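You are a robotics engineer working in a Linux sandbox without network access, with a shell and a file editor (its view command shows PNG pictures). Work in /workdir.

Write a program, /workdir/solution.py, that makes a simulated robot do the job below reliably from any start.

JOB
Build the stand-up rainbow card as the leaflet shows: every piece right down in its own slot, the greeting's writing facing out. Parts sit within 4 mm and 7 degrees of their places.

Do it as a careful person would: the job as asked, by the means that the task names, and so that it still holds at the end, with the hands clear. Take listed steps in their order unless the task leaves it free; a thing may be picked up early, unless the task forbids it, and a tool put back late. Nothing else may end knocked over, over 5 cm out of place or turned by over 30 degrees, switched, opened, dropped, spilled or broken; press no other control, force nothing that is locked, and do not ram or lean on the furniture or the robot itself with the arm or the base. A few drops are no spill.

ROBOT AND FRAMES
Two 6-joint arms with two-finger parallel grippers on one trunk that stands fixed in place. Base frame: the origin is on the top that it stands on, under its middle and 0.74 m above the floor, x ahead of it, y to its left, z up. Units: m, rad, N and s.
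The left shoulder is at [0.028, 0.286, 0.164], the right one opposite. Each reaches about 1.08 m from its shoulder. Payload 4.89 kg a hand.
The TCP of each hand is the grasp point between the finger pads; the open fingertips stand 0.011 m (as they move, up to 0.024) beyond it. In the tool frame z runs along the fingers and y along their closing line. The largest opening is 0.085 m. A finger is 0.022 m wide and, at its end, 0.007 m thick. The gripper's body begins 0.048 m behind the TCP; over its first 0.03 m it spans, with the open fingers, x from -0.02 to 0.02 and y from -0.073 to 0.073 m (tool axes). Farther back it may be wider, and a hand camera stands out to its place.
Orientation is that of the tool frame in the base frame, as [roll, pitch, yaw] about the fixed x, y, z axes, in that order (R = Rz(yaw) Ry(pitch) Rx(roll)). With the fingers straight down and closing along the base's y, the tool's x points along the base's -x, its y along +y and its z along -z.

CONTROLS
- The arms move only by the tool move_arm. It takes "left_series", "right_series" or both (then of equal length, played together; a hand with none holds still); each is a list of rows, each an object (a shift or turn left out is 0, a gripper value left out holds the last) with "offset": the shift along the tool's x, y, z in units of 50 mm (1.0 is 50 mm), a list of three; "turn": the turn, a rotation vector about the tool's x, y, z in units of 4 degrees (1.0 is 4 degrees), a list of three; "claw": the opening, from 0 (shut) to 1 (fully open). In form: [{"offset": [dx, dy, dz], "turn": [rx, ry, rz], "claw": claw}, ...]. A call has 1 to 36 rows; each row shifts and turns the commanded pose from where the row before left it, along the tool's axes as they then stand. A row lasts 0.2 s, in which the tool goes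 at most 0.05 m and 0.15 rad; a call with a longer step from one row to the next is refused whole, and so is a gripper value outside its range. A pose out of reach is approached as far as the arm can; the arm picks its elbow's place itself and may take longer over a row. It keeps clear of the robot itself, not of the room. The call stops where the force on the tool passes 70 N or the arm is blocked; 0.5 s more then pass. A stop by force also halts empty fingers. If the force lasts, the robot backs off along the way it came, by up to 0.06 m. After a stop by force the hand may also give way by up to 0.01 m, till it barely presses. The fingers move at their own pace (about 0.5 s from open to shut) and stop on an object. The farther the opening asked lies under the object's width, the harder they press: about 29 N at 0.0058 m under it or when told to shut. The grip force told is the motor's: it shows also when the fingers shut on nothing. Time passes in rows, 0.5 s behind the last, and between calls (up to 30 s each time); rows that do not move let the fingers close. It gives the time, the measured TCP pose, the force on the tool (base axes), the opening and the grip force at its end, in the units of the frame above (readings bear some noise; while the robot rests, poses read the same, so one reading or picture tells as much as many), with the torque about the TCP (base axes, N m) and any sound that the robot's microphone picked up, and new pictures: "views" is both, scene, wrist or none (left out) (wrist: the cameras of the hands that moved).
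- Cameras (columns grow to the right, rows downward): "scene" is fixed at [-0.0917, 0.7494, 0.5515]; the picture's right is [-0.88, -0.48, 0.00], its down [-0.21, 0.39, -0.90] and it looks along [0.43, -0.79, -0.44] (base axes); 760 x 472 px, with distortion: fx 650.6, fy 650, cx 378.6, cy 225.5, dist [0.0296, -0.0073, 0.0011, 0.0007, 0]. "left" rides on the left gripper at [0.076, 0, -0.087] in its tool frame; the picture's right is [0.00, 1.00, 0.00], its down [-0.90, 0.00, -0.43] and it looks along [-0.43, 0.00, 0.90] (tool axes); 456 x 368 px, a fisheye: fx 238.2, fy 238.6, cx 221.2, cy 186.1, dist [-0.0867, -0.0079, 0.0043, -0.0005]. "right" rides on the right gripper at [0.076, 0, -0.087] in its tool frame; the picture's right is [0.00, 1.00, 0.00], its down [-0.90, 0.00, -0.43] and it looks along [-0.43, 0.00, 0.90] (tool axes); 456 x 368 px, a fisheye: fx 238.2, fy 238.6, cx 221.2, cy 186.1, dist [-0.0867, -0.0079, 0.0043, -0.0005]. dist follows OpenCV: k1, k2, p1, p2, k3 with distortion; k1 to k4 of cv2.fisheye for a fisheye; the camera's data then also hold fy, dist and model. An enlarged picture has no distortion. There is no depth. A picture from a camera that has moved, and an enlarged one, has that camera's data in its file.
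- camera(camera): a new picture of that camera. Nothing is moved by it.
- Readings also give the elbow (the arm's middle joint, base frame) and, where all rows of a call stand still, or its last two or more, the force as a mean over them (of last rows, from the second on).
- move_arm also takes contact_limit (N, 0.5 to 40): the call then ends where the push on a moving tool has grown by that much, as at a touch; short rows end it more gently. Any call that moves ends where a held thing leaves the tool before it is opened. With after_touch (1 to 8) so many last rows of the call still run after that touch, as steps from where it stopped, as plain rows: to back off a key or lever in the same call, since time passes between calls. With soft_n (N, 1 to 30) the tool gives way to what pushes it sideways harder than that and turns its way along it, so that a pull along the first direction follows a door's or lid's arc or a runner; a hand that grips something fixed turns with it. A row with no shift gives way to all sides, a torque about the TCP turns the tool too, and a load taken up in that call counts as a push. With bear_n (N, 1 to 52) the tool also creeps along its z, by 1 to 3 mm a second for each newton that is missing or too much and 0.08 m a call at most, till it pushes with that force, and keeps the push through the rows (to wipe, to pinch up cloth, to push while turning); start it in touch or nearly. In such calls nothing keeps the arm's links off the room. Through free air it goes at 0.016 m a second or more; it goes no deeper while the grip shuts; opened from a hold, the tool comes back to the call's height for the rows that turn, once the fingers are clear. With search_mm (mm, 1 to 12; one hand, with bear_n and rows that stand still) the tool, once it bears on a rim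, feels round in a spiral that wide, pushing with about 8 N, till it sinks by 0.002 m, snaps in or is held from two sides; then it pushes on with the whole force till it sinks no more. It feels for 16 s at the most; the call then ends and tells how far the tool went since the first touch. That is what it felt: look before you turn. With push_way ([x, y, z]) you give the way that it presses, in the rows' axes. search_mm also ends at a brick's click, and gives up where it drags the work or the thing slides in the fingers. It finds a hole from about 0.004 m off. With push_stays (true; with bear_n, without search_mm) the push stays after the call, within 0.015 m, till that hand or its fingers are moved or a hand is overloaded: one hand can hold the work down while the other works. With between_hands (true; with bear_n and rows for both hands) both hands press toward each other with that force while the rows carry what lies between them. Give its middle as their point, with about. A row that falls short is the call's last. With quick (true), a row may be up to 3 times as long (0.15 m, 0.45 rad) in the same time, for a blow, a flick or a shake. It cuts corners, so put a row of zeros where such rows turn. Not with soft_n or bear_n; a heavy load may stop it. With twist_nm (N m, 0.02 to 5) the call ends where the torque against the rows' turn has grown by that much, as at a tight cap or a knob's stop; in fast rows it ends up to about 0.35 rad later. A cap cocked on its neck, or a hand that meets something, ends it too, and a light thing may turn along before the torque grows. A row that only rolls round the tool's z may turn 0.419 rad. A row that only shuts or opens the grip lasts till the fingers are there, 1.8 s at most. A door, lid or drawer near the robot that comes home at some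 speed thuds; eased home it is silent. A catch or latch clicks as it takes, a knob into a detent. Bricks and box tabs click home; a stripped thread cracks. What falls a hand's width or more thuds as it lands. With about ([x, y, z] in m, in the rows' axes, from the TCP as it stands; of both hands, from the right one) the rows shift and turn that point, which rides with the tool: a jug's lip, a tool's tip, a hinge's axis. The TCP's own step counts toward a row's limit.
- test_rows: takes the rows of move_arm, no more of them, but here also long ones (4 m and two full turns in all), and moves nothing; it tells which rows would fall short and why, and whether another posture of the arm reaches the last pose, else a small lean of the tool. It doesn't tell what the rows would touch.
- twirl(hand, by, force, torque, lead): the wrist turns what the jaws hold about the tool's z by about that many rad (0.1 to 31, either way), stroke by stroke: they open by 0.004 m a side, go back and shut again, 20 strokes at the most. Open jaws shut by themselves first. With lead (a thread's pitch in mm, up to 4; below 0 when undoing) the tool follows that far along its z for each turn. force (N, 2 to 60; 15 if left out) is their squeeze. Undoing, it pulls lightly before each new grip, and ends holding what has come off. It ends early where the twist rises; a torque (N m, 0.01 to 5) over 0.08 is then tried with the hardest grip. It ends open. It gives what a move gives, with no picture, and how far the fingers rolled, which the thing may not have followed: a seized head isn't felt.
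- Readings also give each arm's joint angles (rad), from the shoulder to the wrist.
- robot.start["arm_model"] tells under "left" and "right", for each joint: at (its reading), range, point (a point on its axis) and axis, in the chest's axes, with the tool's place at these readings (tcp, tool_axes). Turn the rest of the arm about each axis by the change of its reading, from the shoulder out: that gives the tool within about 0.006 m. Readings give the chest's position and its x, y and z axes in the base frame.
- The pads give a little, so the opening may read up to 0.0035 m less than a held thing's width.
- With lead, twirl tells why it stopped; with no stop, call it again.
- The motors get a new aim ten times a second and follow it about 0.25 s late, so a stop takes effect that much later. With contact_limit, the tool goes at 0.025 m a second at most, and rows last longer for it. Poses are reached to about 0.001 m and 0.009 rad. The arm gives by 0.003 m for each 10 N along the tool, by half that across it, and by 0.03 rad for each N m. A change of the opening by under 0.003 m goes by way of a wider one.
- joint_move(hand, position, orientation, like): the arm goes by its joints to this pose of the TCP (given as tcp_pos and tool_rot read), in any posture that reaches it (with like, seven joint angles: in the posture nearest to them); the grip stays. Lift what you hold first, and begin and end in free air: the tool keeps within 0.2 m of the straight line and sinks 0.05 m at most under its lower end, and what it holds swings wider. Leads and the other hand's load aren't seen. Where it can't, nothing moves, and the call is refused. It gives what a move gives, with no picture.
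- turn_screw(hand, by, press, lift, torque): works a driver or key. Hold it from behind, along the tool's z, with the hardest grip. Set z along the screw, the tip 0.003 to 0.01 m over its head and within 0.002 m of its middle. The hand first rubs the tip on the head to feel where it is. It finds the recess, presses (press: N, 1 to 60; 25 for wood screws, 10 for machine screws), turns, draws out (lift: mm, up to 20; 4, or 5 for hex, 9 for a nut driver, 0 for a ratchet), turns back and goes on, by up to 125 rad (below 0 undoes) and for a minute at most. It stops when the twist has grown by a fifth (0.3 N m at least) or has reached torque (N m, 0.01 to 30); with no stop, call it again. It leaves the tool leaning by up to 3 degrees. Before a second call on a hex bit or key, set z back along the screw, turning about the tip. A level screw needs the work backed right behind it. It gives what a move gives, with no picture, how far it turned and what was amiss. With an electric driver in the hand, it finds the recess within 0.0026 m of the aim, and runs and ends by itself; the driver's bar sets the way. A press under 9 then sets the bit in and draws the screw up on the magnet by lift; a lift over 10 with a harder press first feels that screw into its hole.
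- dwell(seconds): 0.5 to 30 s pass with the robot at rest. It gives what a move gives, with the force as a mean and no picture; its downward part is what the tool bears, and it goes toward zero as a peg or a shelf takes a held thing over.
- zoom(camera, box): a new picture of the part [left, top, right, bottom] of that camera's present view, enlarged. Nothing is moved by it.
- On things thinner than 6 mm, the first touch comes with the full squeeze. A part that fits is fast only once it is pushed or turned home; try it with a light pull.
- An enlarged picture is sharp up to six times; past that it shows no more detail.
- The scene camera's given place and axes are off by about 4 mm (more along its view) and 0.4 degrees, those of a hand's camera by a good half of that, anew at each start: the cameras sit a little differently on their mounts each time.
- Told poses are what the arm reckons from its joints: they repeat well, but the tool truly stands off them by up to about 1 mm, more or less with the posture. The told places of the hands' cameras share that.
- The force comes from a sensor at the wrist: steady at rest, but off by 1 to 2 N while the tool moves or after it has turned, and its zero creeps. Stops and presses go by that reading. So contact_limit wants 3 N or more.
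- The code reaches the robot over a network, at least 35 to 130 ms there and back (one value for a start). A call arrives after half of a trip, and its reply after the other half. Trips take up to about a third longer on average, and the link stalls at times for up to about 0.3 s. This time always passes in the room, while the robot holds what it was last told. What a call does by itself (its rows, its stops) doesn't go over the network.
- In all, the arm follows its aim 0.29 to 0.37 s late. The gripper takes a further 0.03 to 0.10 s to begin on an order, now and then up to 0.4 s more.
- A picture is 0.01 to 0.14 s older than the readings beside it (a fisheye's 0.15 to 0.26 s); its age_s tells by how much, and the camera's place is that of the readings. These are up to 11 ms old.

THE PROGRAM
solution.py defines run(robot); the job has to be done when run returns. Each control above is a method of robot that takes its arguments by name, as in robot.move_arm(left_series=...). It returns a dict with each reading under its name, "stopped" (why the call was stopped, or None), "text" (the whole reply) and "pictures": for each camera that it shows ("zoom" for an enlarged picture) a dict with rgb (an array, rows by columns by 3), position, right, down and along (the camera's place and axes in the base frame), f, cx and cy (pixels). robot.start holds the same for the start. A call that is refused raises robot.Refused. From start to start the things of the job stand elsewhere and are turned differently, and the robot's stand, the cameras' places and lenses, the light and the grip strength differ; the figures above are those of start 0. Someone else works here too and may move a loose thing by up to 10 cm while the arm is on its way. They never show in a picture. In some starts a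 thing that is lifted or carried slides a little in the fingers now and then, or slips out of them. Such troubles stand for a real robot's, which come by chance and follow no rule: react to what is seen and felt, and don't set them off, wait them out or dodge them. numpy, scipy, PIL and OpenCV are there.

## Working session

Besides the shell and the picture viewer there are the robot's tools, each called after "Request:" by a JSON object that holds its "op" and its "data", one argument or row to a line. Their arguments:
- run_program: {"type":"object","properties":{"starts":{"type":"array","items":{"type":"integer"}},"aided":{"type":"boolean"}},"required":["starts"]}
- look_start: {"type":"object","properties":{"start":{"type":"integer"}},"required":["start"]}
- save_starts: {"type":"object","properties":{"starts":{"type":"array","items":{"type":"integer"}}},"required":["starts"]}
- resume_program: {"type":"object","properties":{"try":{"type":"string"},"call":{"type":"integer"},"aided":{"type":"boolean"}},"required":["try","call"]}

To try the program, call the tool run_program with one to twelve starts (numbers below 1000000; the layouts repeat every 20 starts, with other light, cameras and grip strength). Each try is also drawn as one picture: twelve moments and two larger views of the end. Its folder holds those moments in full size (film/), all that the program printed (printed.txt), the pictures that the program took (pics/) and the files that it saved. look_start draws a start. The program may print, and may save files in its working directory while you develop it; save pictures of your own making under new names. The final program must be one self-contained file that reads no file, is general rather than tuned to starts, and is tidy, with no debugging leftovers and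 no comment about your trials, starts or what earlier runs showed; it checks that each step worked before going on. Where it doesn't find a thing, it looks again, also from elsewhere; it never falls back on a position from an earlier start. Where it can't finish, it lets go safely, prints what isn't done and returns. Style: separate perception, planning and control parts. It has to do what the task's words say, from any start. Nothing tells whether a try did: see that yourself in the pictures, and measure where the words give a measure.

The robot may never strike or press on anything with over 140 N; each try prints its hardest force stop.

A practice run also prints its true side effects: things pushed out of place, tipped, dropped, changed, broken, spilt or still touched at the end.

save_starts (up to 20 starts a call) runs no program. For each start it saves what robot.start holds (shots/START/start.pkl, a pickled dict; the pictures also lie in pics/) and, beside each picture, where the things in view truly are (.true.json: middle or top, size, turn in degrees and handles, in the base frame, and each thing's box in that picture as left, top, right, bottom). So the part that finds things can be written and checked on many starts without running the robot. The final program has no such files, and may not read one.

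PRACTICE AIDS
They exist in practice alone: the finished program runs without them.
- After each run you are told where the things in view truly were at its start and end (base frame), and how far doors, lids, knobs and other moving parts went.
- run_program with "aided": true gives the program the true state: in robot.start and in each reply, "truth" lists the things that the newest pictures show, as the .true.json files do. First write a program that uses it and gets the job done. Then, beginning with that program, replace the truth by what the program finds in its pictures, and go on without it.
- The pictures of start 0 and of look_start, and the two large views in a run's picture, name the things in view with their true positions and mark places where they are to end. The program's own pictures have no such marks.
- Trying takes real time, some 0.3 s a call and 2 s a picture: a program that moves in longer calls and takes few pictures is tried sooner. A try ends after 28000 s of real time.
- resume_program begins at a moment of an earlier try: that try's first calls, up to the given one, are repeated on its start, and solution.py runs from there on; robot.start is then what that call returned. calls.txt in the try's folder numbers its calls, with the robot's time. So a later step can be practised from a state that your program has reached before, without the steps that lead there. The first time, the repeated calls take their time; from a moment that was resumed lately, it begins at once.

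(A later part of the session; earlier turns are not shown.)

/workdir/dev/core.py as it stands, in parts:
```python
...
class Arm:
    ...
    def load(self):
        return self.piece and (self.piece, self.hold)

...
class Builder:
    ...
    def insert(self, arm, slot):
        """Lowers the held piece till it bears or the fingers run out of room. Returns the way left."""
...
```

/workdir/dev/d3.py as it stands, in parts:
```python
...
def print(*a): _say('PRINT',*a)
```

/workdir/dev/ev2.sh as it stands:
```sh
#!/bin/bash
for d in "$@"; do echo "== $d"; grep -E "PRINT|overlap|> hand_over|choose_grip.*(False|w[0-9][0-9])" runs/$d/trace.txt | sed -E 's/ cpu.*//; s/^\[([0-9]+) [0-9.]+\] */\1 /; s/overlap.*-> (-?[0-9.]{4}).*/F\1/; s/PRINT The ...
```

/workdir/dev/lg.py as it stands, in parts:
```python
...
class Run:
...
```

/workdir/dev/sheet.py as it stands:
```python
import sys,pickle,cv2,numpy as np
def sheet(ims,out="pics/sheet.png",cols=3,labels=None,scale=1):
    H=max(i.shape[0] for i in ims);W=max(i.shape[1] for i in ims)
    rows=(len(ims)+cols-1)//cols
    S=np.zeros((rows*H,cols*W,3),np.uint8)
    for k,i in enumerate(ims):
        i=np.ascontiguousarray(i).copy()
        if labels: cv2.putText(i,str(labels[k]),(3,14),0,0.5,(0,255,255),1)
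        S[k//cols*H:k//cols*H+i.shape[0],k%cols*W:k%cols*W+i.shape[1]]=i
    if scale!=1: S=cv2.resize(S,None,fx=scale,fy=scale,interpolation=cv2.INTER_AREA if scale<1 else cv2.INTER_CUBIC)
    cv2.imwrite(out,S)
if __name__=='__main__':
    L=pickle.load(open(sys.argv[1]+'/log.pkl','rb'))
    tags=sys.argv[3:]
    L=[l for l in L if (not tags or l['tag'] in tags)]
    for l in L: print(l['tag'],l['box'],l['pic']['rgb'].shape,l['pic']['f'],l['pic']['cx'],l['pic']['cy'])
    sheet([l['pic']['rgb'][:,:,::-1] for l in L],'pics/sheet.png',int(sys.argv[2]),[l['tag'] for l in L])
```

```bash
cd /workdir; dev/ev2.sh 022_start{0,2,9,16,4,7}
```

```text
== 022_start0
 56 
greeting banner: F0.92 74 Glw23 80 HO 97 "there is no fr" F0.68 2166 "no hand can ta" F0.70 4224 "no hand can ta" F0.69 6282 "no hand can ta" 6282 PRINT Stopped: the greeting banner could not be put in. Not done: greeting banner, left cloud, right cloud, purple arch, blue arch, green arch, yellow arch, orange arch, red arch, sun

== 022_start2
 75 
left cloud: F0.90 93 Glw34 99 HO 176 
purple arch: F0.86 194 Grw12 200 HO 303 
green arch: F0.77 321 Grw12 327 HO 407 
orange arch: F0.82 425 Grw13 431 HO 520 
sun: F0.57 538 Glw6 544 HO 612 
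teal balloon: F0.67 630 Glw6 636 HO 722 PRINT The card is built.

== 022_start9
 51 
greeting banner: F0.81 69 Glw60 75 HO 75 "it could not b" F0.80 98 Glw23 104 HO 179 
right cloud: F0.90 197 Glw34 203 HO 203 "it could not b" F0.90 226 Grw34 233 HO 301 
blue arch: F0.82 317 Glw12 323 HO 405 
yellow arch: F0.87 421 Glw13 427 HO 510 
red arch: F0.70 526 Glw13 532 HO 611 
purple balloon: F0.84 627 Glw18 633 HO 644 "there is no fr" F0.88 2910 "no hand can ta" F0.90 5166 "no hand can ta" F0.90 7422 "no hand can ta" 7422 PRINT Stopped: the purple balloon could not be put in. Not done: purple balloon, teal balloon, pink balloon, sky panel.

== 022_start16
 81 
left cloud: F0.62 99 Glw60 105 HO 105 "it could not b" F0.91 130 Glw34 137 HO 180 "the arm did no" 218 
purple arch: F0.87 234 Glw12 240 HO 320 
green arch: F0.79 336 Glw13 343 HO 409 "the arm did no" F0.81 434 Grw13 441 HO 516 "it slipped out" F0.83 532 Glw12 538 HO 587 
orange arch: F0.84 603 Glw13 609 HO 708 
sun: F0.62 724 Glw6 730 HO 817 
teal balloon: F0.66 833 Grw30 839 HO 839 "it could not b" F0.00 F0.74 879 Glw18 885 HO 992 "it could not b" F0.70 1015 Glw18 1021 HO 1105 PRINT The card is built.

== 022_start4
 51 
greeting banner: F0.84 69 Glw23 75 HO 93 "it could not b" F0.84 114 Grw23 120 "the fingers di" F0.81 138 Glw23 144 HO 218 
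right cloud: F0.39 F0.90 286 Glw51 292 "the fingers di" F0.56 334 Glw34 340 HO 340 "it could not b" F0.91 363 Glw34 369 "the fingers di" F0.90 387 Glw34 393 HO 472 
blue arch: F0.82 490 Grw12 496 HO 626 "it does not go" F0.44 F0.46 669 "it has fallen " F0.46 F0.47 705 "it has fallen " F0.45 F0.47 741 "it has fallen " 741 PRINT Stopped: the blue arch could not be put in. Not done: blue arch, green arch, yellow arch, orange arch, red arch, sun, purple balloon, teal balloon, pink balloon, sky 

== 022_start7
 86 
left cloud: F0.89 105 Glw34 111 HO 185 
purple arch: F0.85 201 Glw12 207 HO 324 
green arch: F0.71 340 Glw12 346 HO 357 "there is no fr" F0.71 585 "no hand can ta" F0.71 781 "no hand can ta" F0.71 977 "no hand can ta" 977 PRINT Stopped: the green arch could not be put in. Not done: green arch, yellow arch, orange arch, red arch, sun, purple balloon, teal balloon, pink balloon, sky panel.
```

```bash
cd /workdir; cat > dev/sh.sh <<'E'
#!/bin/bash
awk -v a=$2 -v b=$3 '{n=substr($1,2)+0} n>=a&&n<=b' runs/$1/trace.txt | grep -v -E "fit_board|> pick|! pick|fingers \[" | sed -E 's/ [0-9.]+\] +/] /; s/  +/ /g; s/ cpu.*//; s/hand would fall short: row [0-9, ]*//' | cut -c1-${4:-135}; echo
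E
chmod +x dev/sh.sh; dev/sh.sh 022_start0 80 93 200; dev/sh.sh 022_start9 634 640 200; dev/sh.sh 022_start7 347 353 200; dev/sh.sh 022_start16 170 180 200;  dev/sh.sh 022_start16 400 409 200; python3 - <<'E'
import sys; sys.path.insert(0,'dev')
from lg import *
for nm,a,b in(('22:0',80,97),('22:9',633,644),('22:7',346,357)):
    r=Run(nm)
    for n in range(a,b):
        l=r.calls[n]
        if l[2]=='move_arm':
            h='left' if 'left_series' in l[3] else 'right';print(nm,n,h,l[4][h+'_joint angles'])
print(pickle.load(open('shots/0/start.pkl','rb'))['arm_model']['left']['range'])
E
```

```text
[80] move l 7 8 [ 216.5 -213.8 73. ] F [0.3, 1.0, -0.9] gap 0.0228 28.9 
[80] pick greeting banner -> left
[80] > hand_over left
[82] move r 13 [ 358.5 -129.3 492.2] F [1.43, 0.62, 0.3] gap 0.0312 0.1 
[84] move r 9 [ 372.4 -196.6 420.6] F [0.3, 0.5, 0.1] gap 0.0312 0.0 
[86] move l 31 [372.1 23. 400.2] F [4.79, -9.44, 1.06] gap 0.0228 29.3 
[88] move r 33 [ 358.2 -129.3 492.3] F [1.09, -0.3, 1.12] gap 0.0312 0.0 
[90] move l 6 [372.1 23. 400.2] F [4.9, -9.84, 0.69] gap 0.0228 29.0 
[92] move r 5 [348.5 -49.9 424. ] F [1.67, 0.29, 1.61] gap 0.0312 0.2 
[93] move r 11 4 [346.9 -23.3 401.2] F [-0.05, 0.4, 0.03] gap 0.0312 0.1 

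[635] move r 22 [ 362.8 -203.4 479.4] F [-2.93, -3.84, 0.2] gap 0.0309 0.1 
[637] move l 22 [360.9 75.5 377.7] F [-3.86, -0.49, 1.45] gap 0.018 36.7 
[639] move r 5 [ 360. -108. 435.1] F [-1.86, -3.54, 0.42] gap 0.0309 0.0 
[640] move r 11 4 [359.5 -76.9 420.4] F [-0.19, -0.46, -0.09] gap 0.0309 0.0 

[348] move r 34 [ 357.8 -175.2 498.6] F [-1.29, -0.38, -1.29] gap 0.0308 0.1 
[350] move l 35 [374. 58.3 377.9] F [-0.67, 1.01, 2.86] gap 0.0124 38.2 
[352] move r 5 [350.4 -88. 440.6] F [-0.12, 0.29, -1.24] gap 0.0308 0.1 
[353] move r 11 4 [346.8 -60.7 421.7] F [-0.1, 0.38, -0.29] gap 0.0308 0.0 

[171] move r 12 [ 437.4 -349.9 419.7] F [-0.3, -0.4, -0.3] gap 0.0072 0.2 
[172] TEST left (row 8: the arm would meet the other arm; short by 0.028 m and 0.192 rad; another posture of the arm reaches the last pose)
[174] move r 6 [ 437.1 -349.7 619.3] F [-0.4, -0.9, -0.7] gap 0.0072 0.0 
[175] choose_grip right cloud -> (Grip(left x17 side1.0 lean21 w3), True)
[177] move l 36 [ 320. -322. 191.6] F [-0.1, -5.6, -1.0] gap 0.012 0.1 
[178] move l 2 [ 319.9 -321.8 192.4] F [-0.2, -5.3, -1.4] gap 0.012 0.0 
[180] move l 9 [ 319.9 -321.8 192.5] F [0.1, -4.7, -1.0] gap 0.012 0.0 left hand out of reach, approached as far as the arm can: row 1 (row 1: joint 3 at its end (1 is at the shoulder); short by 0.003
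[180] PRINT The right cloud: the arm did not get down (None).

[400] move r 10 3.5 [249.9 -44.5 99. ] F [0.13, -0.06, 0.29] gap 0.0029 21.3 
[401] move r 8 3.5 [250. -44.3 99. ] F [-0.06, -0.08, -0.03] gap 0.0029 20.9 
[402] move r 8 3.5 [249.2 -44.8 99.3] F [-0.13, 0.26, -0.23] gap 0.0029 20.9 
[402] align -> True
[403] move r 5 4 [249.2 -44.2 96. ] F [0.15, 0.26, 2.17] gap 0.0029 20.8 
[403] insert -> 0.0146
[404] move r 9 [249.3 -44.4 118.7] F [0.01, 0.27, -0.24] gap 0.0029 21.6 
[405] > measure_hold right
[407] move r 12 [361.5 -78.8 420.2] F [0.29, 0.29, -1.37] gap 0.0016 20.5 
[409] move l 5 [360.2 80.6 440.4] F [2.13, 5.01, 0.66] gap 0.0281 0.0 stopped in row 1 (right hand): the held thing left the tool; the commanded pose is now the measured one heard: thud
[409] ! measure_hold Trouble('the arm did not arrive (stopped in row 1 (right hand): the held thing left the tool; the commanded pose is now the measured one)')
[409] ! place Trouble('the arm did not arrive (stopped in row 1 (right hand): the held thing left the tool; the commanded pose is now the measured one)')
[409] PRINT The green arch: the arm did not arrive (stopped in row 1 (right hand): the held thing left the tool; the commanded pose is now the measured one).
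[409] > place right wide rack

22:0 80 left [1.162, 0.51, 0.0, 1.689, 2.281, 1.679, -0.689]
22:0 82 right [-0.084, -0.398, 0.0, 1.67, 1.054, 0.728, -0.611]
22:0 84 right [0.26, -0.293, 0.0, 1.628, 1.339, 1.564, -0.003]
22:0 86 left [0.26, -0.346, 0.0, 2.023, 2.065, 0.794, 0.937]
22:0 88 right [-0.086, -0.396, 0.0, 1.669, 1.047, 0.726, 2.522]
22:0 90 left [0.26, -0.346, 0.0, 2.023, 2.065, 0.794, 0.937]
22:0 92 right [0.164, -0.377, 0.0, 1.909, 1.593, 0.705, 2.901]
22:0 93 right [0.241, -0.339, 0.0, 1.965, 1.778, 0.714, 3.019]
22:0 94 right [0.243, -0.337, 0.0, 1.963, 1.78, 0.73, 3.039]
22:0 95 left [0.262, -0.356, 0.0, 2.018, 2.059, 0.808, 0.946]
22:0 96 left [-0.086, -0.503, 0.0, 1.784, 1.302, 0.716, 0.44]
22:9 633 left [0.77, 0.756, 0.0, 1.241, 1.836, 1.253, -2.037]
22:9 635 right [-0.466, -0.429, 0.0, 1.74, 0.534, 0.63, 2.269]
22:9 637 left [0.129, -0.408, 0.0, 2.021, 1.731, 0.799, -1.396]
22:9 639 right [-0.141, -0.492, 0.0, 1.99, 1.189, 0.457, 2.81]
22:9 640 right [-0.035, -0.476, 0.0, 2.073, 1.506, 0.436, 3.053]
22:9 641 right [-0.033, -0.473, 0.0, 2.072, 1.511, 0.436, 3.054]
22:9 642 left [0.126, -0.41, 0.0, 2.026, 1.735, 0.792, -1.401]
22:9 643 left [-0.208, -0.463, 0.0, 1.71, 1.04, 0.806, -1.868]
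22:7 346 left [0.791, 0.117, 0.0, 2.22, 2.276, 1.546, -2.815]
22:7 348 right [-0.297, -0.401, 0.0, 1.644, 0.714, 0.689, 2.457]
22:7 350 left [0.293, -0.335, 0.0, 1.939, 1.881, 1.045, -0.225]
22:7 352 right [-0.01, -0.436, 0.0, 1.904, 1.304, 0.59, 2.909]
22:7 353 right [0.077, -0.422, 0.0, 1.977, 1.524, 0.581, 3.067]
22:7 354 right [0.075, -0.422, 0.0, 1.979, 1.522, 0.579, 3.072]
22:7 355 left [0.297, -0.333, 0.0, 1.937, 1.878, 1.051, -0.22]
22:7 356 left [0.07, -0.426, 0.0, 1.656, 1.37, 1.004, -0.48]
[[-2.96706, 2.96706], [-1.65806, 1.95477], [0.0, 0.0], [0.03491, 2.86234], [-1.15192, 4.76475], [-2.96706, 2.96706], [-3.05433, 3.05433]]
```

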